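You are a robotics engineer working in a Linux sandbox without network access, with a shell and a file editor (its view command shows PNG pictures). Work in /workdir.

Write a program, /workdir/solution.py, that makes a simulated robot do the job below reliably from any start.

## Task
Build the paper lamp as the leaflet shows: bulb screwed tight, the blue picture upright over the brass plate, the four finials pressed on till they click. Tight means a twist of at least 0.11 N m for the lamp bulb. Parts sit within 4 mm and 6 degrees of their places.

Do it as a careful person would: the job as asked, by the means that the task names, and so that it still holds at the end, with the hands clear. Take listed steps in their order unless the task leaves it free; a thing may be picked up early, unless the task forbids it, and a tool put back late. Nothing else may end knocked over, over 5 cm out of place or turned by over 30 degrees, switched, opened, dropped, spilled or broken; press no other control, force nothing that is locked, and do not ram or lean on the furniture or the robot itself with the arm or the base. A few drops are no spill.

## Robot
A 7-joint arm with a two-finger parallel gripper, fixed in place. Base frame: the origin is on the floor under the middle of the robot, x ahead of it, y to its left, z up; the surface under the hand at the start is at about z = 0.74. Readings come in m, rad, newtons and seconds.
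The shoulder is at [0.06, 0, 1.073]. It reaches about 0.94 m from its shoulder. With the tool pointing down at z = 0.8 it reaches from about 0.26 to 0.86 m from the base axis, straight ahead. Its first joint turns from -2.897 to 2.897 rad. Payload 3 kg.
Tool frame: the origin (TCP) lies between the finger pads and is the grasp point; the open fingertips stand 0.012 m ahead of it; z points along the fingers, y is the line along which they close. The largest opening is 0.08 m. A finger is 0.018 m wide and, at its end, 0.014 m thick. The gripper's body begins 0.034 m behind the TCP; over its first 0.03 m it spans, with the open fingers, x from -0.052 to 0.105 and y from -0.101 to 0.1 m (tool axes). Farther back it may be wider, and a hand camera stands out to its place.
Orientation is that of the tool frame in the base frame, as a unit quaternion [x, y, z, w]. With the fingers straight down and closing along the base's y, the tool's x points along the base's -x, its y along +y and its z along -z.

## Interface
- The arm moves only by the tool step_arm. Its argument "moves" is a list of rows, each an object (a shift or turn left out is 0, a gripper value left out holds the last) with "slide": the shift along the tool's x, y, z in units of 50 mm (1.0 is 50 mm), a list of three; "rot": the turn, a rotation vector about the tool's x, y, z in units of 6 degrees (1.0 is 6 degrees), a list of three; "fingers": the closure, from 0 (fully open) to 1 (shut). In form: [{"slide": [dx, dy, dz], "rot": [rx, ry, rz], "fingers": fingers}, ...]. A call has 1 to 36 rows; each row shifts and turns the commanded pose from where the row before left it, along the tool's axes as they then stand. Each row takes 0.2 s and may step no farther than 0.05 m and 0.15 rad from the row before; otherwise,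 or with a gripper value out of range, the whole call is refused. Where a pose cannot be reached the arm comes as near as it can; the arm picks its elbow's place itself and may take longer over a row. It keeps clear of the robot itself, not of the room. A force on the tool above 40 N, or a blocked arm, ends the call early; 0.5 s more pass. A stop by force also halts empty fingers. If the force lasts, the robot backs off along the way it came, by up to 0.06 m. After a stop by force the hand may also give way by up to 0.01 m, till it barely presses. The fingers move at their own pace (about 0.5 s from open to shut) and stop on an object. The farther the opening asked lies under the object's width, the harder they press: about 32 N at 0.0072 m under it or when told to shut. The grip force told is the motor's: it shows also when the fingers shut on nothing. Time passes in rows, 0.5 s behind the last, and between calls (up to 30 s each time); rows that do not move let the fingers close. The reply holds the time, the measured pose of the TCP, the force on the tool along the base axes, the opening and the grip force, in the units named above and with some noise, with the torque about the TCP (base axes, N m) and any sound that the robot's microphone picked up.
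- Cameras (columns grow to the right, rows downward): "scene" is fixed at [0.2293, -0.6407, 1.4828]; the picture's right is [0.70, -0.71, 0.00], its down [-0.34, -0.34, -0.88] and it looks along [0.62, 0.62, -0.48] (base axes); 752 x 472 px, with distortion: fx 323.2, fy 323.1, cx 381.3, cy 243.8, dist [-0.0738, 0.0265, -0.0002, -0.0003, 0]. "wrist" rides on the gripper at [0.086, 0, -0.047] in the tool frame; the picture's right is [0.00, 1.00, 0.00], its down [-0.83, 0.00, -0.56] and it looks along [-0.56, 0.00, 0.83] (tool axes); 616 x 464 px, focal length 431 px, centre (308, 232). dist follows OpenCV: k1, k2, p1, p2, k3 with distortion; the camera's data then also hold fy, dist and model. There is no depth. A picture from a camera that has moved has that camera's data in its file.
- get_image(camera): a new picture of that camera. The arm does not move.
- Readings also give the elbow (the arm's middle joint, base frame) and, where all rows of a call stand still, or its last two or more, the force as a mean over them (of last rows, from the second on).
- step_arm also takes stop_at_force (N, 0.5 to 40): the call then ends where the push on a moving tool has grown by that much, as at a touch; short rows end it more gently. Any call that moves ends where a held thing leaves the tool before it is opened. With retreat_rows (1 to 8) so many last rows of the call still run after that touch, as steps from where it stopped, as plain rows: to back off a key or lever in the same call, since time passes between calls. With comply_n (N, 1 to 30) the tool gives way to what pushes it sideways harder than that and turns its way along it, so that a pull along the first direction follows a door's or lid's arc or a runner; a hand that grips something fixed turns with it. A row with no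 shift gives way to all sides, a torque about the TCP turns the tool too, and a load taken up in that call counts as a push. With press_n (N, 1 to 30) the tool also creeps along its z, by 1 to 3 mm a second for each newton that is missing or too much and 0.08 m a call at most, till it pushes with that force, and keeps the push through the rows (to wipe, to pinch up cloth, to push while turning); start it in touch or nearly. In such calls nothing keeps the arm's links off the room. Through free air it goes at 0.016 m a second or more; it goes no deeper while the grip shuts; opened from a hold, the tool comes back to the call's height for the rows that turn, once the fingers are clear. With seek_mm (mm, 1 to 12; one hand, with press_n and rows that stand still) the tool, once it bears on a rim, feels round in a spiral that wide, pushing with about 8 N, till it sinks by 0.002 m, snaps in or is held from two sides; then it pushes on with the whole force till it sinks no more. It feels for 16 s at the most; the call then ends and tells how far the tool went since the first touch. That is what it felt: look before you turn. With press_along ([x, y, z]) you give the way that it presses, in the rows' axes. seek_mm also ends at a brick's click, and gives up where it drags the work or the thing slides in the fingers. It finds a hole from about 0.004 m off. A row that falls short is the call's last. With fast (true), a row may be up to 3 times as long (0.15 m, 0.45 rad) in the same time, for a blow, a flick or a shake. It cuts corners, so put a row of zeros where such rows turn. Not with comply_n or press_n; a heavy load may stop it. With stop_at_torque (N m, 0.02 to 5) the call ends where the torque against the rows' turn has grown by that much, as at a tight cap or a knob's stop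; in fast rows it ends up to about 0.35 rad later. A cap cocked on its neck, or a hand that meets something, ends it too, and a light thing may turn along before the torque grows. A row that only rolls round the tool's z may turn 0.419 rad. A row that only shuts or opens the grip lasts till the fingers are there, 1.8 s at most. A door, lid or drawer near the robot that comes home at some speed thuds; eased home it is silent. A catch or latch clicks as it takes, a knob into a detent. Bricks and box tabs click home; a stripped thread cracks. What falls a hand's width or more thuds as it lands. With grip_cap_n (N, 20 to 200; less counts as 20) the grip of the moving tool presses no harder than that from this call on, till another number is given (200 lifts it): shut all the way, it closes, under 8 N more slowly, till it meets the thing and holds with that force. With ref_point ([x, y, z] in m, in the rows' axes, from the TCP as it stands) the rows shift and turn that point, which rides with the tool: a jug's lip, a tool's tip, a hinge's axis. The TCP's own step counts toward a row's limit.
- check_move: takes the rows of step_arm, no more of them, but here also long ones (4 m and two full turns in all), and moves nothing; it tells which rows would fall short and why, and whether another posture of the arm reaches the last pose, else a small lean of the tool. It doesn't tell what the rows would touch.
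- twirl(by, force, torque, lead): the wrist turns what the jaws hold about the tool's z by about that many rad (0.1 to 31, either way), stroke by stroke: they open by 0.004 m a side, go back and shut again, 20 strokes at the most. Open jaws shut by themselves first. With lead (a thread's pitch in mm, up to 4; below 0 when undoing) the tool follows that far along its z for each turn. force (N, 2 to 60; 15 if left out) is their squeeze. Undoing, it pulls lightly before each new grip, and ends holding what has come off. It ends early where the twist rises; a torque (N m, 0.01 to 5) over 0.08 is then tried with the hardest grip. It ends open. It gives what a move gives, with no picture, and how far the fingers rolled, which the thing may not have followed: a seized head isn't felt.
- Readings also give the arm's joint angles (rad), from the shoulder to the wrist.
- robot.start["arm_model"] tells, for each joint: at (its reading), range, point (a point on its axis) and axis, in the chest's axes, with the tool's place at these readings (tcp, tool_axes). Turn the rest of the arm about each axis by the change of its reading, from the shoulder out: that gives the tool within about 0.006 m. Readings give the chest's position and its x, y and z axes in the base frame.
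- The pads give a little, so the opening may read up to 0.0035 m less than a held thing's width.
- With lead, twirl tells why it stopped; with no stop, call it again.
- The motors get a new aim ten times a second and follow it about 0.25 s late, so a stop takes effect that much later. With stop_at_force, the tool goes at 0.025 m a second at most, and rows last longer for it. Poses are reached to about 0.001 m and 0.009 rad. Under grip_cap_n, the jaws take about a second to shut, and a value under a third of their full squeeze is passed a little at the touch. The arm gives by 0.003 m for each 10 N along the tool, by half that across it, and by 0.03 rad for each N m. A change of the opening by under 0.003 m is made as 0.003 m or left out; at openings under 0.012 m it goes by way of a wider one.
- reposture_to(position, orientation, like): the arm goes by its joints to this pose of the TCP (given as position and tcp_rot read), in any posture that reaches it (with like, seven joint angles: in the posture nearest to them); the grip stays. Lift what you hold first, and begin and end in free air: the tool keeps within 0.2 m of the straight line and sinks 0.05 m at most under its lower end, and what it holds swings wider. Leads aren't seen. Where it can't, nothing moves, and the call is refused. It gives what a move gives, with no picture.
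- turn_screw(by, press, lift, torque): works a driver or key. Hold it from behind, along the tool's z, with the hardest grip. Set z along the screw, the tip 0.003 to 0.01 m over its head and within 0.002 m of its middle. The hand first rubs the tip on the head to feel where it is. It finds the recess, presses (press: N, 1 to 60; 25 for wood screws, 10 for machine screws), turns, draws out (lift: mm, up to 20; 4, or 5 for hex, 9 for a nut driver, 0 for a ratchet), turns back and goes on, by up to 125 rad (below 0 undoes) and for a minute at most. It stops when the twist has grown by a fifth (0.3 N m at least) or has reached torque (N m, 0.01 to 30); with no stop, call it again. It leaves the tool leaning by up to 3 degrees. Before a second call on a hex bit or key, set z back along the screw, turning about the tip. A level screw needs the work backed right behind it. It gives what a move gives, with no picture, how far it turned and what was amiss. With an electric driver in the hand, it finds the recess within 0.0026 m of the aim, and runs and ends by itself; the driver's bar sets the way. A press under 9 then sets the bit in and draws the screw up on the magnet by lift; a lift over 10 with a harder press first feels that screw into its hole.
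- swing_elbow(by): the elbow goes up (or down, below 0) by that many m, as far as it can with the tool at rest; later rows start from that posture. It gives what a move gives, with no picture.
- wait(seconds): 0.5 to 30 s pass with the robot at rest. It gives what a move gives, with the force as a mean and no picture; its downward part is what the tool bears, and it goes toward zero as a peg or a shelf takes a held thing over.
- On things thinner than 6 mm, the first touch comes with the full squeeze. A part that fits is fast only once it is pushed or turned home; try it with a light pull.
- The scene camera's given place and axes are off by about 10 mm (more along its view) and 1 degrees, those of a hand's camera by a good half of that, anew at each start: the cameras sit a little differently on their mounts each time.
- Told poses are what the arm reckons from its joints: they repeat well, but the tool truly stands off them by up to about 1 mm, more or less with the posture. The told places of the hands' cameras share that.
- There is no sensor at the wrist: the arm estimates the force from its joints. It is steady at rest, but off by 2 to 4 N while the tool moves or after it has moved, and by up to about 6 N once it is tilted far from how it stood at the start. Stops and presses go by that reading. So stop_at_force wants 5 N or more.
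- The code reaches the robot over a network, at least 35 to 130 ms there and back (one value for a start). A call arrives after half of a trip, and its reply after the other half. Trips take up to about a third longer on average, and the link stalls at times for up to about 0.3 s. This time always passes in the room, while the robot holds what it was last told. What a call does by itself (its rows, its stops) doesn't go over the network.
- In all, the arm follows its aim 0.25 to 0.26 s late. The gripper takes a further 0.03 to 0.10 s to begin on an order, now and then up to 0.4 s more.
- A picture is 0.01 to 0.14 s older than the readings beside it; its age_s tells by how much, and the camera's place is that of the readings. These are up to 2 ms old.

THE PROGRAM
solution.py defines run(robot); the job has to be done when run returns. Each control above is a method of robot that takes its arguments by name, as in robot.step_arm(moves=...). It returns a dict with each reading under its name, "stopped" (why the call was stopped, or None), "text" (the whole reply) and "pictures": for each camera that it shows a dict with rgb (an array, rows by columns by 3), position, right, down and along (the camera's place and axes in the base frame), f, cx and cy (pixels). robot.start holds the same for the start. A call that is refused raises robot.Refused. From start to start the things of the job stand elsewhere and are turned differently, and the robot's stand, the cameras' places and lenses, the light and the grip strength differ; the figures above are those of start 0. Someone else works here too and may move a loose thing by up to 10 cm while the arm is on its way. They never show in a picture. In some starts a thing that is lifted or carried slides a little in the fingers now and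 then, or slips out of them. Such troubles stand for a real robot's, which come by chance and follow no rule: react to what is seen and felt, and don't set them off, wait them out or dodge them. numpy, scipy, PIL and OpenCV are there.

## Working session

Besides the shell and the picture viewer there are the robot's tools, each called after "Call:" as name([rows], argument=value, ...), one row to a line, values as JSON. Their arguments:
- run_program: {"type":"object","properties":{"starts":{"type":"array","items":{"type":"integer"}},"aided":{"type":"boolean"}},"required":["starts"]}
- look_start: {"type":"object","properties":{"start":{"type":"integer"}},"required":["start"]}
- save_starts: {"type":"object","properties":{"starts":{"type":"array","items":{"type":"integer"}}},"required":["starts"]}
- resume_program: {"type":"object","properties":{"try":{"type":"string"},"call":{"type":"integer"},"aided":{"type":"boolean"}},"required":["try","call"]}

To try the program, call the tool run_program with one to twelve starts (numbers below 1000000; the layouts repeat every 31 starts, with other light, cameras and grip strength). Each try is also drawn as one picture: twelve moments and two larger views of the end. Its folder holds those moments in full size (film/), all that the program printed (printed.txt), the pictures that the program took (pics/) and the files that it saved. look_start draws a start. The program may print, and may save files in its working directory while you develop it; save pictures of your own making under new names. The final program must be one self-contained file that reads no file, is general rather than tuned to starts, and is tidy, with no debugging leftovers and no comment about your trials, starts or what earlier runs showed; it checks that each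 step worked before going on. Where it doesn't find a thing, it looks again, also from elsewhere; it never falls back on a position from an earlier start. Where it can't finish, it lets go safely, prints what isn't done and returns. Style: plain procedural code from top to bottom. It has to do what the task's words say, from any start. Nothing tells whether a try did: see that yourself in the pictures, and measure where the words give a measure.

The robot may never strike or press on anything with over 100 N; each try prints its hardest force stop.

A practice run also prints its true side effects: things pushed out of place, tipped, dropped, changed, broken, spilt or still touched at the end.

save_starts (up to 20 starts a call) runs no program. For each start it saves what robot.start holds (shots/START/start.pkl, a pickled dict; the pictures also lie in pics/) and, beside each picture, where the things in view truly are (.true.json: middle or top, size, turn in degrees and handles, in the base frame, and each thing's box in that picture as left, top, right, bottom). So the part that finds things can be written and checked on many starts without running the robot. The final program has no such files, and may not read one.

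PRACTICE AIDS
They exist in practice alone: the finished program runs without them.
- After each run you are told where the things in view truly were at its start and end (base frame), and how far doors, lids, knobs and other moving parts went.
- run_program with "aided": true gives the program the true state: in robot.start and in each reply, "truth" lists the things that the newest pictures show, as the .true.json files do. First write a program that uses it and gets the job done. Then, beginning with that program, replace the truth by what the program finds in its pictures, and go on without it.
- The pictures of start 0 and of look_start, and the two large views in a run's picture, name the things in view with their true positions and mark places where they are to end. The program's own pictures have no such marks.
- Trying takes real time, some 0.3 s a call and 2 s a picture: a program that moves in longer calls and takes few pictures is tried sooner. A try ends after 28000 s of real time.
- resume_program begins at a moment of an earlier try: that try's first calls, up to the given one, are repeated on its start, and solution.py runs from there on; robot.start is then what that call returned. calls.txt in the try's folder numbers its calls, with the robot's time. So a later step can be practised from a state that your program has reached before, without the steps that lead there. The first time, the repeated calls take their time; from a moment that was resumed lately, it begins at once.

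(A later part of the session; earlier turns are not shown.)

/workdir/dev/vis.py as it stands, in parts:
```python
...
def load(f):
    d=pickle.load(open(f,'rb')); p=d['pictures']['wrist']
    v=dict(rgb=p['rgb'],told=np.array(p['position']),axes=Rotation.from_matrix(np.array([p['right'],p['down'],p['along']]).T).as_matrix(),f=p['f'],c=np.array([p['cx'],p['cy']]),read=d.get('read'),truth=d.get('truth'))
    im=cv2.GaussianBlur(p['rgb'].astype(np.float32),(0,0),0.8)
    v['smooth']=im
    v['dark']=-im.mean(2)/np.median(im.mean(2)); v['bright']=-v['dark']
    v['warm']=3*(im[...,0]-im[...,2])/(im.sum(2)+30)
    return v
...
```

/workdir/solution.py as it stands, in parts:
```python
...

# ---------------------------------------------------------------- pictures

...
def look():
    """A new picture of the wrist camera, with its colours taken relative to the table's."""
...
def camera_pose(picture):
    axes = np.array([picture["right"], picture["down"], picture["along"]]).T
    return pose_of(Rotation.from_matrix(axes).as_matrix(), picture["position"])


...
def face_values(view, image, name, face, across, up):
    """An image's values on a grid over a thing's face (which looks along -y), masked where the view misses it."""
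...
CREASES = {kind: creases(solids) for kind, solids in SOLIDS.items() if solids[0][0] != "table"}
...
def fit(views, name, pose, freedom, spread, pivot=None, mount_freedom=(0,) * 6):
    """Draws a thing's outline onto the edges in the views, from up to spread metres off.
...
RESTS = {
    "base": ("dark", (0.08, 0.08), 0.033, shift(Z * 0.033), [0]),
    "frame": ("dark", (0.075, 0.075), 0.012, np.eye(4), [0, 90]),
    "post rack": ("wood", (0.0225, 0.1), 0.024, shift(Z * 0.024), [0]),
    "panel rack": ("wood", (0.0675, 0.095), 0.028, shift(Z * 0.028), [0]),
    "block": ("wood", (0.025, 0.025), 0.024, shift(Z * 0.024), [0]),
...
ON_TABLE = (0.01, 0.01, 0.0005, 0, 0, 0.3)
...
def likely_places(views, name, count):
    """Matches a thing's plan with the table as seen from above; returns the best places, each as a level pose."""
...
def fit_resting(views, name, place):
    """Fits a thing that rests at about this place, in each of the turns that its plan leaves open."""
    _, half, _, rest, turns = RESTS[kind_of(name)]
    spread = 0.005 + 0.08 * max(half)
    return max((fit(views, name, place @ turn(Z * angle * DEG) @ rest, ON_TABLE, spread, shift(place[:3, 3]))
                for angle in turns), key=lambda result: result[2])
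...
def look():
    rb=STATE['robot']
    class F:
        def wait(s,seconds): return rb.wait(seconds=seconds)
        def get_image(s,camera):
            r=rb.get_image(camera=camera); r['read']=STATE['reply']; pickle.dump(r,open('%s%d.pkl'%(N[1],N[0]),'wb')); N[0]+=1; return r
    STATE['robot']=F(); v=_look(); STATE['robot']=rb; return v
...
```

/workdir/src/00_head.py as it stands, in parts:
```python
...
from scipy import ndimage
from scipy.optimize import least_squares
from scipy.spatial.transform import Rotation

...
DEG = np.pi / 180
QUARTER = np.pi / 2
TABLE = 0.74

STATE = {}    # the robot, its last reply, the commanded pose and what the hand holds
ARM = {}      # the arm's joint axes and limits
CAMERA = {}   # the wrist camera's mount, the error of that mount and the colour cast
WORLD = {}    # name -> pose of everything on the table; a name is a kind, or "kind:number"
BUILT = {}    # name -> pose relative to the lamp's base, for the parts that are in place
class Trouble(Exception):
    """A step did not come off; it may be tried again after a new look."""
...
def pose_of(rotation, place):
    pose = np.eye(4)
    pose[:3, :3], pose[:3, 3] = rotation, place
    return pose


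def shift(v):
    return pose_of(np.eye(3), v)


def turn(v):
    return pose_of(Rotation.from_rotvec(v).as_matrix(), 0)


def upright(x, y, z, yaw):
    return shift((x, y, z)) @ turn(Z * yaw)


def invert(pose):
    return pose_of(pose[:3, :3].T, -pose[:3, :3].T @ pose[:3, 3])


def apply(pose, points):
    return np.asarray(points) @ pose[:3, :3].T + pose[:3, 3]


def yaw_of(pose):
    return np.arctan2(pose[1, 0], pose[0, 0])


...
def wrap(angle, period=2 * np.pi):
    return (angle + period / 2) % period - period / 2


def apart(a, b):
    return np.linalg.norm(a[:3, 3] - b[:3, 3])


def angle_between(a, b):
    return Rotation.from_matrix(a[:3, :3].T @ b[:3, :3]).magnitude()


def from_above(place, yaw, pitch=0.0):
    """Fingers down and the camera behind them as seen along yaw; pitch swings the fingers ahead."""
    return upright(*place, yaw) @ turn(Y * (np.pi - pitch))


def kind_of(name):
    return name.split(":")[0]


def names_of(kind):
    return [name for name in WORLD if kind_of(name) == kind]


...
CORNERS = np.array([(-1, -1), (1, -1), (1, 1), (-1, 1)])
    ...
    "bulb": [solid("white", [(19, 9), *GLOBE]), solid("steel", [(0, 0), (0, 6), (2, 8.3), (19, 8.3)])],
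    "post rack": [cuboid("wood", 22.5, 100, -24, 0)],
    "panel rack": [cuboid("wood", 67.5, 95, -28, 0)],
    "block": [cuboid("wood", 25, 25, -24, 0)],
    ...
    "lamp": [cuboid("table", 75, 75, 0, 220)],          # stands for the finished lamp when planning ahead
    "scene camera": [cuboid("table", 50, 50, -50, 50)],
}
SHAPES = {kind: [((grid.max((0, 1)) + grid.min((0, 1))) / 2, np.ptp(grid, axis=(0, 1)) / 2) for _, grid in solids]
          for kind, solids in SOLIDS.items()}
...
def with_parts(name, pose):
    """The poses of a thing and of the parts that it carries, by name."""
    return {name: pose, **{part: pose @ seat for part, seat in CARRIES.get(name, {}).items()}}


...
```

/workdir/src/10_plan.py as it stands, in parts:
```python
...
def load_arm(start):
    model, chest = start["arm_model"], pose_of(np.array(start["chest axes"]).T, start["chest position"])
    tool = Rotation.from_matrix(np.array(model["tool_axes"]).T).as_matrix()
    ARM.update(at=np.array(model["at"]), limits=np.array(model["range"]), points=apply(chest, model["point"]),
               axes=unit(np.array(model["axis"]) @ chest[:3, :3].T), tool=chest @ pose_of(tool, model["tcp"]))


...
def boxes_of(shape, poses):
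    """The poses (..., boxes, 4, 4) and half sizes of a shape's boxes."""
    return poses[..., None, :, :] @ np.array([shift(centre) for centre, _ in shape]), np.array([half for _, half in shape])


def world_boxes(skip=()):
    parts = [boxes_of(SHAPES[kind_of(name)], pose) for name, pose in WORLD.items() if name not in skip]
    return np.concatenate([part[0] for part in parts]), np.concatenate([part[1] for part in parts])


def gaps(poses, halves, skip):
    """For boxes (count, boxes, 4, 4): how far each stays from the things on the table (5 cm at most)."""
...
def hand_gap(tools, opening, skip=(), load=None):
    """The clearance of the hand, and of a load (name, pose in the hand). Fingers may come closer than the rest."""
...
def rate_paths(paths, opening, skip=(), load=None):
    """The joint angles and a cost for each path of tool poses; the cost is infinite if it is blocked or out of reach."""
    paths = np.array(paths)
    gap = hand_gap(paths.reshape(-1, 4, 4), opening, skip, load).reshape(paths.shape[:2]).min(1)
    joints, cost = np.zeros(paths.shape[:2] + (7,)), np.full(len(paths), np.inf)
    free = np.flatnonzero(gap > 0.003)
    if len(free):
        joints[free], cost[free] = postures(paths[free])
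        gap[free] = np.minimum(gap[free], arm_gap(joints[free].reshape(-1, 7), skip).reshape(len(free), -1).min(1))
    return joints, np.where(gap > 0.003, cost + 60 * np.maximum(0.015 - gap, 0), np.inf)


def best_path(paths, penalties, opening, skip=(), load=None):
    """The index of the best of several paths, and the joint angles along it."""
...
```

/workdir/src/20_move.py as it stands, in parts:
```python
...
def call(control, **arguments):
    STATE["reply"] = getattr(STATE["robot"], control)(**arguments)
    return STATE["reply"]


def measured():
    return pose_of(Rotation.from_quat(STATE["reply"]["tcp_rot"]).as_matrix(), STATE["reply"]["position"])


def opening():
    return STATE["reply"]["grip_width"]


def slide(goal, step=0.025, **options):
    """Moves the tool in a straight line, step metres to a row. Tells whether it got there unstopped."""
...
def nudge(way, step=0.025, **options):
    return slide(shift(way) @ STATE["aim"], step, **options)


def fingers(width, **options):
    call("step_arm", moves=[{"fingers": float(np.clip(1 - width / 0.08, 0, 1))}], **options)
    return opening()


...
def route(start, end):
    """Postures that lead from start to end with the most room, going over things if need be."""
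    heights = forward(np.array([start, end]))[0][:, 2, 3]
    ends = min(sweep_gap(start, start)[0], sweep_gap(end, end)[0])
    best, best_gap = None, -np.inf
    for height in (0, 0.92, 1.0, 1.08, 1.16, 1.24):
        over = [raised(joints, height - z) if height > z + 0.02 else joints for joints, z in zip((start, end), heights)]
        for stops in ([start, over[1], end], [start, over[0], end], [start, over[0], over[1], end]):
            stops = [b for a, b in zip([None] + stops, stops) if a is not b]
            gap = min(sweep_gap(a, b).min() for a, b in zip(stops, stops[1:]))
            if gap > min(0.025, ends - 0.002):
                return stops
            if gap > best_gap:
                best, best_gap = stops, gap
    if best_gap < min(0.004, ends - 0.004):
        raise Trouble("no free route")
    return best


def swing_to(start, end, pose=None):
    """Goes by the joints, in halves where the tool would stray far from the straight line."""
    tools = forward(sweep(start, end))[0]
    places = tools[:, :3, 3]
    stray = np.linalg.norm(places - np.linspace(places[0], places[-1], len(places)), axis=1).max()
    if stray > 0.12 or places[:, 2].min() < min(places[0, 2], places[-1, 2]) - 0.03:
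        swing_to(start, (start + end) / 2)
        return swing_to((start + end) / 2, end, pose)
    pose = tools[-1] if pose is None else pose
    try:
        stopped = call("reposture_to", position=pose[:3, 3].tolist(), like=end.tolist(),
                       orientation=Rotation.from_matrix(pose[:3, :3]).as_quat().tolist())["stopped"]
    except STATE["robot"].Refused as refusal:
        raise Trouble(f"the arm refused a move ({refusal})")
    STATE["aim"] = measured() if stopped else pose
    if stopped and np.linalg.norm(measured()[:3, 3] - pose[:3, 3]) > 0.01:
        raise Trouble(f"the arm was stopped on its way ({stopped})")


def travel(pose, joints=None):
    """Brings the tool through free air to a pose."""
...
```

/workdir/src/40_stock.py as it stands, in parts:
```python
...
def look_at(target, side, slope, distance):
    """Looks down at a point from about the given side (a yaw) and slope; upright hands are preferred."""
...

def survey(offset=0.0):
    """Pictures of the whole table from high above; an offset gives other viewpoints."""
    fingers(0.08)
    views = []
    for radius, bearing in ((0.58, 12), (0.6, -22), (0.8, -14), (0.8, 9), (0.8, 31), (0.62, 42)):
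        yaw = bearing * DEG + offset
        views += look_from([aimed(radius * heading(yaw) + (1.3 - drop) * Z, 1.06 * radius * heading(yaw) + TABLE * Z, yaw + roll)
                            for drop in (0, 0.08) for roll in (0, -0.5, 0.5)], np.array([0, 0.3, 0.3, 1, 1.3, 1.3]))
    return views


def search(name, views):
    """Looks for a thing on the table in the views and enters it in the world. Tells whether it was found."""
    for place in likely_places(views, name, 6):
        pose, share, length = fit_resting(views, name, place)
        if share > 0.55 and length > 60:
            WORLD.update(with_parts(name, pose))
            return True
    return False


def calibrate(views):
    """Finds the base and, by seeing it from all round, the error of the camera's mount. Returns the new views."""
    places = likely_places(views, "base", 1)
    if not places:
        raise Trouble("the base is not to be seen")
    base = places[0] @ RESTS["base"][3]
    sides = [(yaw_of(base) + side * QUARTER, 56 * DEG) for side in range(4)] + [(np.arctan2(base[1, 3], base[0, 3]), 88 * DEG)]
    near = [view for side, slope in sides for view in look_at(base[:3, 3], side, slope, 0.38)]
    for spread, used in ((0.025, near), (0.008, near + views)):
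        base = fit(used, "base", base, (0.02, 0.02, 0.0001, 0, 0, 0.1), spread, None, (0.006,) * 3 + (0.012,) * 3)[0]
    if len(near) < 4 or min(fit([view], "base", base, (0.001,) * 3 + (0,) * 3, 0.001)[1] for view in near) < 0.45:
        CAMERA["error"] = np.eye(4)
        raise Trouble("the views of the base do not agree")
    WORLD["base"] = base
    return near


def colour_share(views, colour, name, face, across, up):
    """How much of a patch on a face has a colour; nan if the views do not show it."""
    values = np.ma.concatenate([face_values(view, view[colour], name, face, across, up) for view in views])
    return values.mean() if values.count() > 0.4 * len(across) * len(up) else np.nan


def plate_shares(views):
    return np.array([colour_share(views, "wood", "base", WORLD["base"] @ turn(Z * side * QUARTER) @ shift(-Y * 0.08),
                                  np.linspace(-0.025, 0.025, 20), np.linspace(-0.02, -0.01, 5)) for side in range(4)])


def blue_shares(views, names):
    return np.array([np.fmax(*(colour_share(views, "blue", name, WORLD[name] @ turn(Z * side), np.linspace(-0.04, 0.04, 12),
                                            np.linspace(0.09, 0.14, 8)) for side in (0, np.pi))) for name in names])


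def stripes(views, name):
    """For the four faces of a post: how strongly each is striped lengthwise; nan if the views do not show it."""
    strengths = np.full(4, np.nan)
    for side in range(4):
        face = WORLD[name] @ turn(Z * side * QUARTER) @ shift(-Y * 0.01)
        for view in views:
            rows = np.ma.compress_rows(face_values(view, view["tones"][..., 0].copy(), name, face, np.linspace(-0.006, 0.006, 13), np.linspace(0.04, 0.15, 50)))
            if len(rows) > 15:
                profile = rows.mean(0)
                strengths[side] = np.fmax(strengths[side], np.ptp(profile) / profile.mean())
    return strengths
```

```bash
cd /workdir && python3 - <<'E'
s=open('src/40_stock.py').read()
head=s[:s.index("def search(name, views):")]
cal=s[s.index("def calibrate(views):"):s.index("def colour_share(")]
open('src/40_stock.py','w').write(head+'''def search(name, views):
    """Looks for a thing on the table in the views and enters it in the world. Tells whether it was found."""
    best = 30
    for place in likely_places(views, name, 10):
        pose, share, length = fit_resting(views, name, place)
        if share > 0.5 and share * length > best:
            best, found = share * length, pose
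            if share > 0.8:
                break
    if best > 30:
        WORLD.update(with_parts(name, found))
    return best > 30


def follow(name, views, spread=0.006):
    """Corrects the place of a thing that rests about where it was. Tells whether it is there."""
    pose, share, length = fit(views, name, WORLD[name], ON_TABLE, spread, shift(WORLD[name][:3, 3]))
    if share > 0.5 and length > 40:
        WORLD.update(with_parts(name, pose))
    return share > 0.5 and length > 40


'''+cal+'''def colour_share(views, colour, name, face, across, up):
    """How much of a patch on a face has a colour; nan if the views do not show it."""
    values = np.ma.concatenate([face_values(view, view[colour], name, face, across, up) for view in views])
    return values.mean() if values.count() > 0.4 * len(across) * len(up) else np.nan


def stripes(views, name, face):
    """How strongly a post's face is striped lengthwise; nan if the views do not show it."""
    strengths = []
    for view in views:
        rows = np.ma.compress_rows(face_values(view, view["tones"][..., 0].copy(), name, face,
                                               np.linspace(-0.006, 0.006, 13), np.linspace(0.04, 0.15, 50)))
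        if len(rows) > 15:
            strengths.append(np.ptp(rows.mean(0)) / rows.mean())
    return np.mean(strengths) if strengths else np.nan


def turn_to_match(name, signs, pattern):
    """Turns a square thing by quarters so that the signs seen on its sides (-1 to 1) match a pattern."""
    scores = np.array([np.roll(pattern, count) @ np.nan_to_num(np.clip(signs, -1, 1)) for count in range(4)])
    WORLD[name] = WORLD[name] @ turn(Z * scores.argmax() * QUARTER)
    return np.diff(np.sort(scores))[-1] > 1.5


def faces_of(name, half):
    return [WORLD[name] @ turn(Z * side * QUARTER) @ shift(-Y * half) for side in range(4)]


def find_plate(views):
    shares = np.array([colour_share(views, "wood", "base", face, np.linspace(-0.025, 0.025, 20), np.linspace(-0.02, -0.01, 5))
                       for face in faces_of("base", 0.08)])
    if not turn_to_match("base", (shares - 0.45) / 0.25, (1, -1, -1, -1)):
        raise Trouble("the brass plate is not to be seen")


def find_grooves():
    views, rack = [], WORLD["post rack"]
    for side, distance in ((45, 0.3), (-45, 0.3), (35, 0.24), (-35, 0.24), (135, 0.3), (-135, 0.3)):
        near = yaw_of(rack) + np.pi * (rack[:3, 0] @ rack[:3, 3] > 0)
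        views += look_at(apply(rack, Z * 0.09), near + side * DEG, 45 * DEG, distance)
        if len(views) > 1 and all([turn_to_match(name, [(stripes(views, name, face) - 0.45) / 0.15 for face in faces_of(name, 0.01)],
                                                 (-1, 1, 1, -1)) for name in names_of("post")]):
            return
    raise Trouble("the grooves of the posts are not to be made out")


def find_picture():
    """Turns the panels' faces to the robot, as they stand in their rack, and finds the blue one."""
    rack, views, names = WORLD["panel rack"], [], names_of("panel")
    WORLD.update(with_parts("panel rack", rack @ turn(Z * np.pi * (rack[:3, 1] @ rack[:3, 3] < 0))))
    for side, slope in ((-90, 50), (-60, 65), (90, 60)):
        views += look_at(apply(rack, Z * 0.09), yaw_of(WORLD["panel rack"]) + side * DEG, slope * DEG, 0.34)
        shares = np.nan_to_num([np.fmax(*(colour_share(views, "blue", name, face, np.linspace(-0.04, 0.04, 12), np.linspace(0.1, 0.14, 8))
                                          for face in faces_of(name, 0)[::2])) for name in names]) if views else np.zeros(4)
        if np.diff(np.sort(shares))[-1] > 0.3:
            STATE["picture"] = names[shares.argmax()]
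            return
    raise Trouble("the blue picture is not to be seen")


def take_stock(attempt):
    """Calibrates the camera and finds everything on the table."""
    for name in [name for name in WORLD if kind_of(name) in CREASES]:
        del WORLD[name]
    WORLD["unseen"] = shift((0.83, 0, TABLE))
    views = survey(attempt)
    views += calibrate(views)
    find_plate(views)
    for name in ("leaflet", "frame", "panel rack", "post rack", "block", "bulb", *FINIALS):
        if not search(name, views):
            raise Trouble(f"the {kind_of(name)} is not to be seen")
    del WORLD["unseen"]
    STATE["ground"] = cv2.convexHull(np.float32([pose[:2, 3] for pose in WORLD.values()][2:]))
    find_grooves()
    find_picture()


def look_again(attempt):
    """Finds the loose things anew, after one of them was not where it should be."""
    views = survey(attempt)
    lost = [name for name in ("base", "frame", "bulb", *FINIALS)
            if name not in BUILT and not (name in WORLD and follow(name, views))]
    before = {name: WORLD.pop(name) for name in lost if name in WORLD}
    for name in lost:
        search(name, views)
    if "base" in lost:
        base = WORLD.get("base", before["base"])
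        WORLD.update(with_parts("base", base @ turn(Z * QUARTER * round((yaw_of(before["base"]) - yaw_of(base)) / QUARTER))))
''')
s=open('src/40_stock.py').read()
s=s.replace('''def survey(offset=0.0):
    """Pictures of the whole table from high above; an offset gives other viewpoints."""''','''def survey(attempt):
    """Pictures of the whole table from high above, from other viewpoints at each attempt."""''')
s=s.replace("yaw = bearing * DEG + offset","yaw = (bearing + wrap(8 * attempt, 22)) * DEG")
open('src/40_stock.py','w').write(s)

s=open('src/00_head.py').read()
s=s.replace("from scipy.optimize import least_squares\n","")
s=s.replace("TABLE = 0.74\n","TABLE = 0.74\nFINIALS = [f\"finial:{index}\" for index in range(4)]\n")
open('src/00_head.py','w').write(s)

s=open('src/20_move.py').read()
s=s.replace('''    STATE["reply"] = getattr(STATE["robot"], control)(**arguments)
    return STATE["reply"]
''','''    """Calls one of the robot's controls, and sees that the load is still in the hand."""
    try:
        STATE["reply"] = getattr(STATE["robot"], control)(**arguments)
    except STATE["robot"].Refused as refusal:
        raise Trouble(f"the robot refused a move ({refusal})")
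    if STATE["load"] and opening() < 0.5 * STATE["width"]:
        name, STATE["load"], STATE["aim"] = STATE["load"][0], None, measured()
        raise Trouble(f"the {kind_of(name)} slipped out of the fingers")
    return STATE["reply"]
''')
s=s.replace('''    try:
        stopped = call("reposture_to", position=pose[:3, 3].tolist(), like=end.tolist(),
                       orientation=Rotation.from_matrix(pose[:3, :3]).as_quat().tolist())["stopped"]
    except STATE["robot"].Refused as refusal:
        raise Trouble(f"the arm refused a move ({refusal})")
''','''    stopped = call("reposture_to", position=pose[:3, 3].tolist(), like=end.tolist(),
                   orientation=Rotation.from_matrix(pose[:3, :3]).as_quat().tolist())["stopped"]
''')
s=s.replace("for height in (0, 0.92, 1.0, 1.08, 1.16, 1.24):","for height in (0, 0.86, 0.92, 1.0, 1.08, 1.16, 1.24):")
open('src/20_move.py','w').write(s)

s=open('src/10_plan.py').read()
s=s.replace('''    paths = np.array(paths)
    gap =''','''    paths = np.array(paths)
    gap =''')
open('src/10_plan.py','w').write(s)
E
cat > src/50_handle.py <<'E'


# ---------------------------------------------------------------- taking and putting

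# How each kind is held: the height of the grip on its axis, its width there, the room for the open
# fingers, and the turns about its axis and the pitches (degrees) that the hand may take.
GRIPS = {
    "base": (0.0155, 0.032, 0.02, range(0, 360, 30), (0, 15, 30)),
    "bulb": (0.047, 0.038, 0.018, (0, 180), (25, 35, 45, 55, 65, 75, 85)),
    "post": (0.155, 0.02, 0.016, (0, 90, 180, 270), (0, 15, 30, 45)),
    "panel": (0.152, 0.005, 0.025, (0, 180), (0, 10, 20)),
    "frame": (0.052, 0.014, 0.026, (0, 180), (0, 15, 30)),
    "finial": (0.013, 0.018, 0.016, (0, 180), (30, 45, 60, 75, 90, 105)),
}
# How far each kind goes down from its first touch of the lamp to its seat.
DEPTHS = {"bulb": 0.011, "post": 0.016, "panel": 0.16, "frame": 0.023, "finial": 0.011}


def open_width(name):
    return sum(GRIPS[kind_of(name)][1:3])


def clear_of_table(name, grip, width):
    """A grip, raised as far as the tips of the open fingers need."""
    tool = WORLD[name] @ grip
    lowest = apply(tool, np.c_[CORNERS * (0.009, width / 2 + 0.014), np.full(4, 0.012)])[:, 2].min()
    return invert(WORLD[name]) @ shift(Z * max(TABLE + 0.002 - lowest, 0)) @ tool


def grips_for(name):
    """The tool poses, in a part's own axes, by which it can be taken and set in its seat."""
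    height, _, _, spins, pitches = GRIPS[kind_of(name)]
    pitches = np.unique([pitches, np.negative(pitches)]) * DEG
    heights = np.maximum(height, 0.0035 + 0.012 * np.abs(np.cos(pitches)) + 0.009 * np.abs(np.sin(pitches)))
    grips = [from_above(Z * height, spin * DEG, pitch) for spin in spins for pitch, height in zip(pitches, heights)]
    return [clear_of_table(name, grip, open_width(name)) for grip in grips if (WORLD[name] @ grip)[2, 2] < -0.3]


def take_path(tool):
    return [tool @ shift(-Z * 0.07), tool @ shift(-Z * 0.035), tool, shift(Z * 0.04) @ tool]


def put_path(tool, depth):
    return [shift(Z * (depth + 0.02)) @ tool, shift(Z * depth / 2) @ tool, tool, tool @ shift(-Z * 0.03), tool @ shift(-Z * 0.06)]


def leaning(tools):
    return np.array([1 + tool[2, 2] for tool in tools])


def rate_takes(name, pose, grips, width, skip=()):
    tools = [pose @ grip for grip in grips]
    joints, cost = rate_paths([take_path(tool) for tool in tools], width, (name, *skip))
    return joints, cost + 2 * leaning(tools)


def rate_transfers(name, grips, width, goals, depth, skip=()):
    """The cost of taking a thing by each grip and putting it at each goal, and the joint angles before the grips."""
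    joints, take_cost = rate_takes(name, WORLD[name], grips, width, skip)
    cost = np.full((len(grips), len(goals)), np.inf)
    for index in np.flatnonzero(np.isfinite(take_cost)):
        tools = [goal @ grips[index] for goal in goals]
        there, put_cost = rate_paths([put_path(tool, depth) for tool in tools], width, (name, *skip))
        swing = np.abs(there[:, 0] - joints[index, -1]).max(1)
        cost[index] = take_cost[index] + put_cost + 0.5 * leaning(tools) + 0.1 * swing
    return cost, joints[:, 0]


def take(name, grip, width, joints):
    """Goes to a thing, looks whether it is still there, grips it and lifts it."""
    planned = WORLD[name]
    fingers(width)
    travel(planned @ grip @ shift(-Z * 0.07), joints)
    if kind_of(name) in RESTS:
        if not follow(name, [look()]):
            raise Trouble(f"the {kind_of(name)} is not where it was")
        if apart(planned, WORLD[name]) > 0.006 or angle_between(planned, WORLD[name]) > 12 * DEG:
            raise Trouble(f"the {kind_of(name)} has moved")
    tool = WORLD[name] @ grip
    slide(tool @ shift(-Z * 0.035))
    arrived = slide(tool, 0.005, stop_at_force=10) or slide(tool, 0.003, stop_at_force=10)
    if not arrived or abs(fingers(0) + 0.001 + GRIPS[kind_of(name)][2] - width) > 0.003:
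        fingers(width)
        slide(tool @ shift(-Z * 0.07))
        raise Trouble(f"the fingers did not get hold of the {kind_of(name)}")
    held = invert(measured()) @ WORLD[name]
    held[1, 3] = invert(grip)[1, 3]
    STATE.update(load=(name, pose_of(invert(grip)[:3, :3], held[:3, 3])), width=opening(), open=width, home=WORLD.pop(name))
    nudge(Z * 0.04, 0.01)


def check_load(view):
    """Corrects the load's pose in the hand, which may slide and swing between the pads."""
    name, held = STATE["load"]
    tool = view["tool"]
    still = fit([view], name, tool @ held, (0.0002, 0.0002, 0.0002, 0.001, 0.001, 0.001), 0.0015, tool)
    moved = fit([view], name, tool @ held, (0.001, 0.0002, 0.001, 0.001, 0.02, 0.001), 0.006, tool)
    pose, share, _ = moved if moved[1] > still[1] + 0.1 else still
    if share > 0.5:
        STATE["load"] = view["load"] = name, invert(tool) @ pose


def tool_for(pose):
    return pose @ invert(STATE["load"][1])


def height_over(goal):
    return measured()[2, 3] - tool_for(goal)[2, 3]


def hover_over(goal, depth):
    joints = best_path([put_path(tool_for(goal), depth)], 0, opening())[1][0]
    travel(tool_for(shift(Z * (depth + 0.02)) @ goal), joints)


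def press(force, rows, **options):
    """Presses the load down, eases off again and returns the robot's report."""
    text = call("step_arm", moves=[{}] * rows, press_n=force, press_along=(-STATE["aim"][2, :3]).tolist(), **options)["text"]
    STATE["aim"] = measured()
    return text


def lower(goal, depth):
    """Lowers the load till it bears on something, feeling for the way in if that is too early. Returns how high it stays."""
    slide(tool_for(shift(Z * (depth + 0.008)) @ goal), 0.01)
    slide(tool_for(shift(Z * max(depth - 0.025, -0.008)) @ goal), 0.002, stop_at_force=6)
    if height_over(goal) > max(depth - 0.008, depth / 2) > 0.002:
        press(8, 5, seek_mm=5)
    for _ in range(3):
        rest = height_over(goal)
        if rest < 0.0025 and not STATE["reply"]["stopped"] or 0.0025 < rest < depth - 0.004:
            nudge(-Z * (rest + 0.008), 0.004 if rest > 0.02 else 0.002, stop_at_force=7)
        if height_over(goal) < 0.0025 or height_over(goal) > rest - 0.001:
            break
    return height_over(goal)


def let_go(pose):
    """Opens the fingers and draws them back, leaving the load at a pose."""
    name, STATE["load"] = STATE["load"][0], None
    WORLD.update(with_parts(name, pose))
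    fingers(STATE["open"])
    slide(STATE["aim"] @ shift(-Z * 0.06), 0.015)


def put_down(goal):
    """Sets the load on the table or back in its rack."""
    depth = 0 if kind_of(STATE["load"][0]) in RESTS else 0.022
    hover_over(goal, depth + 0.02)
    lower(goal, depth)
    let_go(goal)


def put_in(seat):
    """Sets the load in a seat of the lamp, going by the sight of both."""
    name = STATE["load"][0]
    depth = DEPTHS[kind_of(name)]
    check_load(look())
    for _ in range(3):
        hover_over(WORLD["base"] @ seat, depth)
        view = look()
        check_load(view)
        if not follow("base", [view], 0.004) and kind_of(name) != "frame":
            raise Trouble("the base is not where it was")
        rest = lower(WORLD["base"] @ seat, depth)
        seated = -0.007 < rest < min(depth / 2, 0.008)
        if kind_of(name) == "finial":
            seated = rest > -0.007 and "snap" in STATE["reply"]["text"] + press(20, 10)
        if seated:
            BUILT[name] = seat
            return let_go(WORLD["base"] @ seat)
        nudge(Z * (depth + 0.02 - rest), 0.01)
    raise Trouble(f"the {kind_of(name)} does not go into its seat")
E
cat > src/60_job.py <<'E'


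# ---------------------------------------------------------------- making room

def distances(points, names):
    """How far each point (..., 3) lies from the nearest of some things."""
    poses, halves = world_boxes([name for name in WORLD if name not in names])
    local = np.einsum("bji,...bj->...bi", poses[:, :3, :3], points[..., None, :] - poses[:, :3, 3])
    return np.linalg.norm(np.maximum(np.abs(local) - halves, 0), axis=-1).min(-1)


def places_near(pose, step):
    """Shifts of a pose to places among the things of the kit, where there surely is table; the shortest first."""
    ways = np.mgrid[-0.3:0.301:step, -0.3:0.301:step, :1].reshape(3, -1).T
    ways = ways[[cv2.pointPolygonTest(STATE["ground"], tuple(place), False) >= 0 for place in ways[:, :2] + pose[:2, 3]]]
    return ways[np.argsort(np.linalg.norm(ways, axis=1))]


def loose_small():
    return [name for name in ("bulb", *FINIALS) if name in WORLD and name not in BUILT]


def lamp_site():
    """The pose nearest to the base's at which the arm reaches all round the lamp and has room to work."""
    base = WORLD["base"]
    ways = np.vstack([np.zeros(3), places_near(base, 0.01)])
    centres = base[:3, 3] + ways
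    slab = centres[:, None] + np.mgrid[-0.08:0.081:0.02, -0.08:0.081:0.02, -0.025:0].reshape(3, -1).T @ base[:3, :3].T
    radius, moved = np.linalg.norm(centres[:, :2], axis=1), np.linalg.norm(ways, axis=1)
    lacks = [radius - 0.73, 0.5 - radius, 0.225 - np.linalg.norm(centres - WORLD["frame"][:3, 3], axis=1),
             0.135 - distances(centres + Z * 0.1, names_of("post") + names_of("panel")),
             0.21 - distances(centres + Z * 0.18, ["leaflet"]),
             (moved > 0) * (0.012 - distances(slab, ["post rack", "panel rack", "block", "frame"]).min(1))]
    crowded = sum(distances(slab, [name]).min(1) < 0.012 for name in loose_small())
    cost = 10 * np.maximum(lacks, 0).sum(0) + moved + (moved > 0) * (0.02 + 0.05 * crowded)
    return shift(ways[cost.argmin()]) @ base


def take_cost_at(name, pose, skip):
    """How hard it would be to take a thing for its seat if it lay at a pose."""
    now, WORLD[name] = WORLD[name], pose
    grips = [grip for grip in grips_for(name) if grip[2, 2] < 0.1]
    WORLD[name] = now
    return rate_takes(name, pose, grips, open_width(name), skip)[1].min()


def shift_aside(name, later):
    """Lays a finial or the bulb where the hand can take it well once the things named in later are gone."""
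    pose, width = WORLD[name], open_width(name)
    middle = apply(pose, Z * {"finial": 0.017, "bulb": 0.047}[kind_of(name)])
    level = upright(*middle, np.arctan2(pose[1, 2], pose[0, 2]))
    goals = np.array([shift(way) @ level @ turn(Z * yaw) @ invert(level) @ pose
                      for way in places_near(level, 0.025) for yaw in np.arange(8) * QUARTER / 2])
    upright_grips = [invert(pose) @ level @ from_above(Z * 0.005, yaw) for yaw in (0, np.pi)]
    room = np.minimum(gaps(*boxes_of(SHAPES[kind_of(name)], shift(Z * 0.008) @ goals), (name, "table")).min(1) - 0.015,
                      np.max([hand_gap(goals @ grip, width, (name, "table", *later)) for grip in upright_grips], 0))
    radius = np.linalg.norm(goals[:, :2, 3], axis=1)
    cost = np.linalg.norm(goals[:, :3, 3] - pose[:3, 3], axis=1) - 10 * np.minimum(room, 0.025) + 3 * np.abs(radius - 0.6).clip(0.12)
    goals = [goals[index] for index in np.argsort(cost)[:240:4] if room[index] > 0.008]
    choices = [(grips_for(name), width)]
    if kind_of(name) == "finial":
        endwise = [invert(pose) @ level @ from_above(0, yaw, pitch * DEG) for yaw in (QUARTER, -QUARTER) for pitch in (0, 20, -20, 40, -40)]
        choices.append(([clear_of_table(name, grip, width + 0.015) for grip in endwise], width + 0.015))
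    for grips, width in choices if goals else ():
        cost, joints = rate_transfers(name, grips, width, goals, 0.02, ["lamp"])
        grip, goal = np.unravel_index((cost + 0.02 * np.arange(len(goals))).argmin(), cost.shape)
        if np.isfinite(cost[grip, goal]):
            lamp = {key: WORLD.pop(key) for key in names_of("lamp")}
            take(name, grips[grip], width, joints[grip])
            put_down(goals[goal])
            WORLD.update(lamp)
            return True
    return False


def clear_site(site):
    """Moves the small things that would be under the lamp, or too close to it for the hand."""
    later = ["base", "frame", "bulb", *names_of("post"), *names_of("panel")]
    WORLD["lamp"] = site @ shift(-Z * 0.033)
    try:
        for name in loose_small():
            covered = distances(apply(WORLD[name], Z * 0.02), ["lamp"]) < 0.04 and apart(site, WORLD["base"]) > 0.004
            if covered or name != "bulb" and take_cost_at(name, WORLD[name], later) > 2.5:
                shift_aside(name, later if name != "bulb" else ["base", "lamp"])
    finally:
        WORLD.pop("lamp", None)


def make_room(attempt):
    site = lamp_site()
    clear_site(site)
    if apart(site, WORLD["base"]) > 0.004:
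        grips = grips_for("base")
        cost, joints = rate_transfers("base", grips, open_width("base"), [site], 0.02)
        if np.isinf(cost.min()):
            raise Trouble("the hand cannot get at the base")
        take("base", grips[cost.argmin()], open_width("base"), joints[cost.argmin()])
        put_down(site)
        if not follow("base", look_at(site[:3, 3], np.pi, 75 * DEG, 0.38), 0.012):
            raise Trouble("the base is not where it was put")
        clear_site(WORLD["base"])


# ---------------------------------------------------------------- building

def mount(names, seats):
    """Takes the handiest of some parts and sets it in the handiest of some seats."""
    names = [name for name in names if name in WORLD and name not in BUILT]
    if not names:
        raise Trouble("a part is not to be seen")
    kind = kind_of(names[0])
    best = np.inf,
    for name in names:
        grips = grips_for(name)
        cost, joints = rate_transfers(name, grips, open_width(name), [WORLD["base"] @ seat for seat in seats], DEPTHS[kind])
        grip, seat = np.unravel_index(cost.argmin(), cost.shape)
        if cost[grip, seat] < best[0]:
            best = cost[grip, seat], name, grips[grip], joints[grip], seats[seat]
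    if np.isinf(best[0]):
        if kind in ("bulb", "finial"):
            any(shift_aside(name, ()) for name in names)
        raise Trouble(f"the hand has no way to bring the {kind} to its seat")
    _, name, grip, joints, seat = best
    take(name, grip, open_width(name), joints)
    put_in(seat)


def tighten_bulb():
    def above(yaw):
        return from_above(apply(WORLD["bulb"], Z * 0.047), yaw)

    yaws = np.arange(12) * 30 * DEG
    index, joints = best_path([take_path(above(yaw)) for yaw in yaws], 0, open_width("bulb"), ["bulb"])
    fingers(open_width("bulb"))
    travel(take_path(above(yaws[index]))[0], joints[0])
    if not follow("base", [look()], 0.004):
        raise Trouble("the base is not where it was")
    start = above(yaws[index])
    slide(start, 0.005, stop_at_force=10)
    for _ in range(4):
        tight = "rose to the torque" in call("twirl", by=25, force=15, torque=0.2, lead=3)["text"]
        if tight:
            break
    STATE["aim"] = measured()
    sunk = start[2, 3] - measured()[2, 3]
    BUILT["bulb"] = shift(Z * 0.001) if tight else shift(-Z * sunk) @ BUILT["bulb"]
    WORLD.update(with_parts("base", WORLD["base"]))
    fingers(0.06)
    nudge(Z * 0.07)
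    if not tight:
        raise Trouble("the bulb does not get tight")


def far_first(seats):
    return sorted(seats, key=lambda seat: -np.linalg.norm((WORLD["base"] @ seat)[:2, 3]))


def spun(seat, count):
    return [seat @ turn(Z * 2 * np.pi * index / count) for index in range(count)]


def recover(attempt):
    """Puts back what the hand holds, and looks for the loose things again."""
    if STATE["load"]:
        put_down(STATE["home"])
    if "ground" in STATE and "unseen" not in WORLD:
        look_again(attempt)


def persist(step, *arguments):
    """Does a step; after trouble it recovers and tries again."""
    for attempt in range(5):
        try:
            if attempt:
                recover(attempt)
            return step(*arguments) if arguments or step is tighten_bulb else step(attempt)
        except Trouble as trouble:
            print(f"Trouble: {trouble}.")
    raise Trouble("giving up")


def build():
    persist(take_stock)
    persist(make_room)
    persist(mount, ["bulb"], spun(shift(Z * 0.01), 18))
    persist(tighten_bulb)
    corners = [turn(Z * side * QUARTER) @ shift((-0.06, -0.06, 0)) for side in range(4)]
    sides = [turn(Z * side * QUARTER) @ shift((0, -0.06, 0)) for side in range(4)]
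    for seat in far_first(corners):
        persist(mount, names_of("post"), [seat])
    lattices = [name for name in names_of("panel") if name != STATE["picture"]]
    for seat in far_first(sides[1:]):
        persist(mount, lattices, [seat])
    persist(mount, [STATE["picture"]], sides[:1])
    persist(mount, ["frame"], spun(shift(Z * 0.16), 2))
    for seat in far_first(corners):
        persist(mount, FINIALS, spun(shift(Z * 0.172) @ seat, 12))


def run(robot):
    STATE.update(robot=robot, reply=robot.start, load=None)
    STATE["aim"] = measured()
    load_arm(robot.start)
    CAMERA.update(mount=invert(measured()) @ camera_pose(robot.start["pictures"]["wrist"]), error=np.eye(4))
    WORLD.update({"table": shift(Z * TABLE), "scene camera": shift(robot.start["pictures"]["scene"]["position"])})
    try:
        build()
        print("The lamp is built.")
    except Trouble:
        print("Not done.")
    look_at(apply(WORLD["base"], Z * 0.1), np.pi, 50 * DEG, 0.4)
E
cat > dev/log.py <<'E'


# ---- dev logging (appended after src)
import pickle, time, builtins, json
np.set_printoptions(precision=2, suppress=True, linewidth=220)
_LOG=open('log.txt','w')
def L(*a):
    builtins.print('%6.1f'%STATE['reply']['clock'],*a,file=_LOG); _LOG.flush()
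def print(*a):
    L('PRINT',*a); builtins.print('%.0f'%STATE['reply']['clock'],*a)
_STD=('clock','position','tcp_rot','contact_force','ft_torque','grip_width','grasp_force','joint angles','elbow','chest position','chest axes','mean force',"joints allow a turn about the tool's z of")
_N=[0]; _TR={}
_KIND={'paper lamp base':'base','lamp post':'post','white lattice panel':'panel','blue picture panel':'panel','lamp top frame':'frame','lamp bulb':'bulb','brass finial':'finial'}
_MID={'base':-0.006,'post':0.0835,'panel':0.079,'frame':0.029,'bulb':0.033,'finial':0.016}
def _truth(r):
    T=r.get('truth') or []
    return T['things'] if isinstance(T,dict) else T
class _Robot:
    def __init__(s,r): s.r=r; s.start=r.start; s.Refused=r.Refused
    def __getattr__(s,k):
        def f(**a):
            _N[0]+=1; r=getattr(s.r,k)(**a)
            if k=='get_image':
                r['read']={k:v for k,v in STATE['reply'].items() if k not in('pictures',)}; r['state']=dict(WORLD=dict(WORLD),BUILT=dict(BUILT),CAMERA=dict(CAMERA),load=STATE['load'])
                pickle.dump(r,open('v%03d.pkl'%_N[0],'wb')); _TR['now']=_truth(r); L('  #%d picture'%_N[0])
            elif k!='wait':
                x=[l[:75] for l in r['text'].split('\n') if l.split(':')[0] not in _STD and l.strip() and not l.startswith('truth')]
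                o={q:v for q,v in a.items() if q not in('moves','position','orientation','like','press_along')}
                L('  #%d'%_N[0],k[:4],o or '',np.array(r['position'])*1000,'F',np.array(r['contact_force']).round(0),'g %.1f'%(r['grip_width']*1000),x or '')
            return r
        return f
def _vs(name,pose):
    k=kind_of(name); T=[t for t in _TR.get('now',[]) if _KIND.get(t['name'])==k]
    if not T: return ''
    m=apply(pose,Z*_MID[k]); t=min(T,key=lambda t:np.linalg.norm(m-t['centre']))
    return 'est-true %s dyaw %.1f tilt est %.1f true %s'%((m-t['centre'])*1000,wrap(yaw_of(pose)-t['yaw']*DEG)/DEG,np.arccos(min(pose[2,2],1))/DEG,t['tilt'])
def _wrap(fn,before=None,after=None):
    f=globals()[fn]
    def g(*a,**k):
        if before: before(*a,**k)
        r=f(*a,**k)
        if after: after(r,*a,**k)
        return r
    globals()[fn]=g
_F=[]
_wrap('fit',after=lambda r,*a,**k:_F.append((round(float(r[1]),2),int(r[2]))))
_wrap('follow',after=lambda r,n,v,*a:L('follow',n,r,_F[-1],_vs(n,WORLD[n]) if len(v)==1 else ''))
_wrap('search',before=lambda *a:_F.clear(),after=lambda r,n,v:L('search',n,r,sorted(_F)[::-1][:3],WORLD[n][:3,3]*1000 if r else ''))
def _cl0(v): _TR['held']=STATE['load'][1]; _F.clear()
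def _cl1(r,v):
    d=STATE['load'][1]@invert(_TR['held']); L('load',STATE['load'][0],_F,'change',d[:3,3]*1000,Rotation.from_matrix(d[:3,:3]).as_rotvec()/DEG,_vs(STATE['load'][0],v['tool']@STATE['load'][1]))
_wrap('check_load',_cl0,_cl1)
_wrap('take',before=lambda n,g,w,j:L('TAKE',n,'at',WORLD[n][:3,3]*1000,'lean %.0f'%(np.arccos(min(1,-(WORLD[n]@g)[2,2]))/DEG),'w',w))
_wrap('lower',after=lambda r,*a:L('lower rest %.1f'%(r*1000)))
_wrap('put_down',before=lambda g:L('PUT DOWN',g[:3,3]*1000))
_wrap('turn_to_match',after=lambda r,n,s,p:L('match',n,np.array(s),r))
_wrap('lamp_site',after=lambda r:L('SITE',r[:3,3]*1000,'from',WORLD['base'][:3,3]*1000))
_wrap('take_stock',after=lambda r,*a:pickle.dump(dict(WORLD=dict(WORLD),ground=STATE['ground'],picture=STATE['picture'],start={k:v for k,v in STATE['robot'].start.items() if k!='pictures'},reply={k:v for k,v in STATE['reply'].items() if k!='pictures'},CAMERA=dict(CAMERA)),open('stock.pk','wb')))
_run=run
def run(robot):
    t=time.time(); _run(_Robot(robot)); L('real',time.time()-t)
E
cat src/*.py dev/log.py > solution.py && python3 -c "import solution" && rm -f log.txt; python3 - <<'E'
import pickle
d=pickle.load(open('/workdir/runs/015_start125/s0.pkl','rb')); print(d['truth'] if not isinstance(d['truth'],list) else d['truth'][:1]); print(d['read']['text'][:900])
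E
```

```text
[{'name': 'paper lamp base', 'centre': [0.729, -0.036, 0.767], 'size': [0.16, 0.16, 0.054], 'yaw': -73.0, 'tilt': 0, 'foot_top_z': [0.74, 0.794]}]
clock: 7.4
position: [0.53, 0.1134, 1.2106]
tcp_rot: [0.94, 0.099, 0.324, -0.033]
contact_force: [-1.4, 0.8, 0.2]
mean force: [-1.4, 0.8, 0.22]
ft_torque: [-0.17, -0.11, -0.01]
grip_width: 0.08
grasp_force: 0.1
joint angles: [0.236, -0.569, 0.003, 2.515, -0.035, 0.534, -3.087]
elbow: [-0.0381, -0.023, 1.384]
chest position: [-0.0001, 0.0, 1.073]
chest axes: [[1.0, 0.0, 0.0], [0.0, 1.0, 0.0], [0.0, 0.0, 1.0]]
```

Call:
run_program(starts=[155], aided=true)

```text
start 155: the program crashed; ended at 89 s after 43 calls; force stops 0; side effects: none; picture: runs/016_start155/film.png
truly, at the start (base frame, m): paper lamp base middle [0.605, -0.013, 0.767], turned 91.0 degrees; lamp post middle [0.7, 0.365, 0.847], turned 0.0 degrees; lamp post middle [0.7, 0.315, 0.847], turned -90.0 degrees; lamp post middle [0.7, 0.265, 0.847], turned 90.0 degrees; lamp post middle [0.7, 0.215, 0.847], turned 180.0 degrees; white lattice panel middle [0.713, -0.27, 0.825], turned -90.0 degrees; white lattice panel middle [0.663, -0.27, 0.825], turned -90.0 degrees; white lattice panel middle [0.617, -0.27, 0.825], turned -90.0 degrees; blue picture panel middle [0.563, -0.27, 0.825], turned -90.0 degrees; lamp top frame middle [0.549, 0.401, 0.769], turned -4.0 degrees; lamp bulb middle [0.487, -0.247, 0.755], turned -71.0 degrees; brass finial middle [0.454, 0.196, 0.749], turned -39.0 degrees; brass finial middle [0.567, 0.148, 0.749], turned 143.0 degrees; brass finial middle [0.68, 0.107, 0.749], turned -169.0 degrees; brass finial middle [0.488, -0.082, 0.749], turned -15.0 degrees; paper lamp leaflet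 middle [0.876, 0.007, 0.873], turned -104.0 degrees
truly, at the end (base frame, m): paper lamp base middle [0.605, -0.013, 0.767], turned 91.0 degrees; lamp post middle [0.7, 0.365, 0.847], turned 0.0 degrees; lamp post middle [0.7, 0.315, 0.847], turned -90.0 degrees; lamp post middle [0.7, 0.265, 0.847], turned 90.0 degrees; lamp post middle [0.7, 0.215, 0.847], turned 180.0 degrees; white lattice panel middle [0.713, -0.27, 0.825], turned -90.0 degrees; white lattice panel middle [0.663, -0.27, 0.825], turned -90.0 degrees; white lattice panel middle [0.617, -0.27, 0.825], turned -90.0 degrees; blue picture panel middle [0.563, -0.27, 0.825], turned -90.0 degrees; lamp top frame middle [0.549, 0.401, 0.769], turned -4.0 degrees; lamp bulb middle [0.487, -0.247, 0.755], turned -71.0 degrees; brass finial middle [0.454, 0.196, 0.749], turned -39.0 degrees; brass finial middle [0.567, 0.148, 0.749], turned 143.0 degrees; brass finial middle [0.68, 0.107, 0.749], turned -169.0 degrees; brass finial middle [0.488, -0.082, 0.749], turned -15.0 degrees
Traceback (most recent call last):
  File "solution.py", line 1255, in run
    t=time.time(); _run(_Robot(robot)); L('real',time.time()-t)
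                   ~~~~^^^^^^^^^^^^^^^
  File "solution.py", line 1190, in run
    build()
    ~~~~~^^
  File "solution.py", line 1167, in build
    persist(make_room)
    ~~~~~~~^^^^^^^^^^^
  File "solution.py", line 1159, in persist
    return step(*arguments) if arguments or step is tighten_bulb else step(attempt)
                                                                      ~~~~^^^^^^^^^
  File "solution.py", line 1074, in make_room
    clear_site(site)
    ~~~~~~~~~~^^^^^^
  File "solution.py", line 1067, in clear_site
    shift_aside(name, later if name != "bulb" else ["base", "lamp"])
    ~~~~~~~~~~~^^^^^^^^^^^^^^^^^^^^^^^^^^^^^^^^^^^^^^^^^^^^^^^^^^^^^
  File "solution.py", line 1045, in shift_aside
    endwise = [invert(pose) @ level @ from_above(0, yaw, pitch * DEG) for yaw in (QUARTER, -QUARTER) for pitch in (0, 20, -20, 40, -40)]
                                      ~~~~~~~~~~^^^^^^^^^^^^^^^^^^^^^
  File "solution.py", line 81, in from_above
    return upright(*place, yaw) @ turn(Y * (np.pi - pitch))
           ~~~~~~~^^^^^^^^^^^^^
TypeError: Value after * must be an iterable, not int
```

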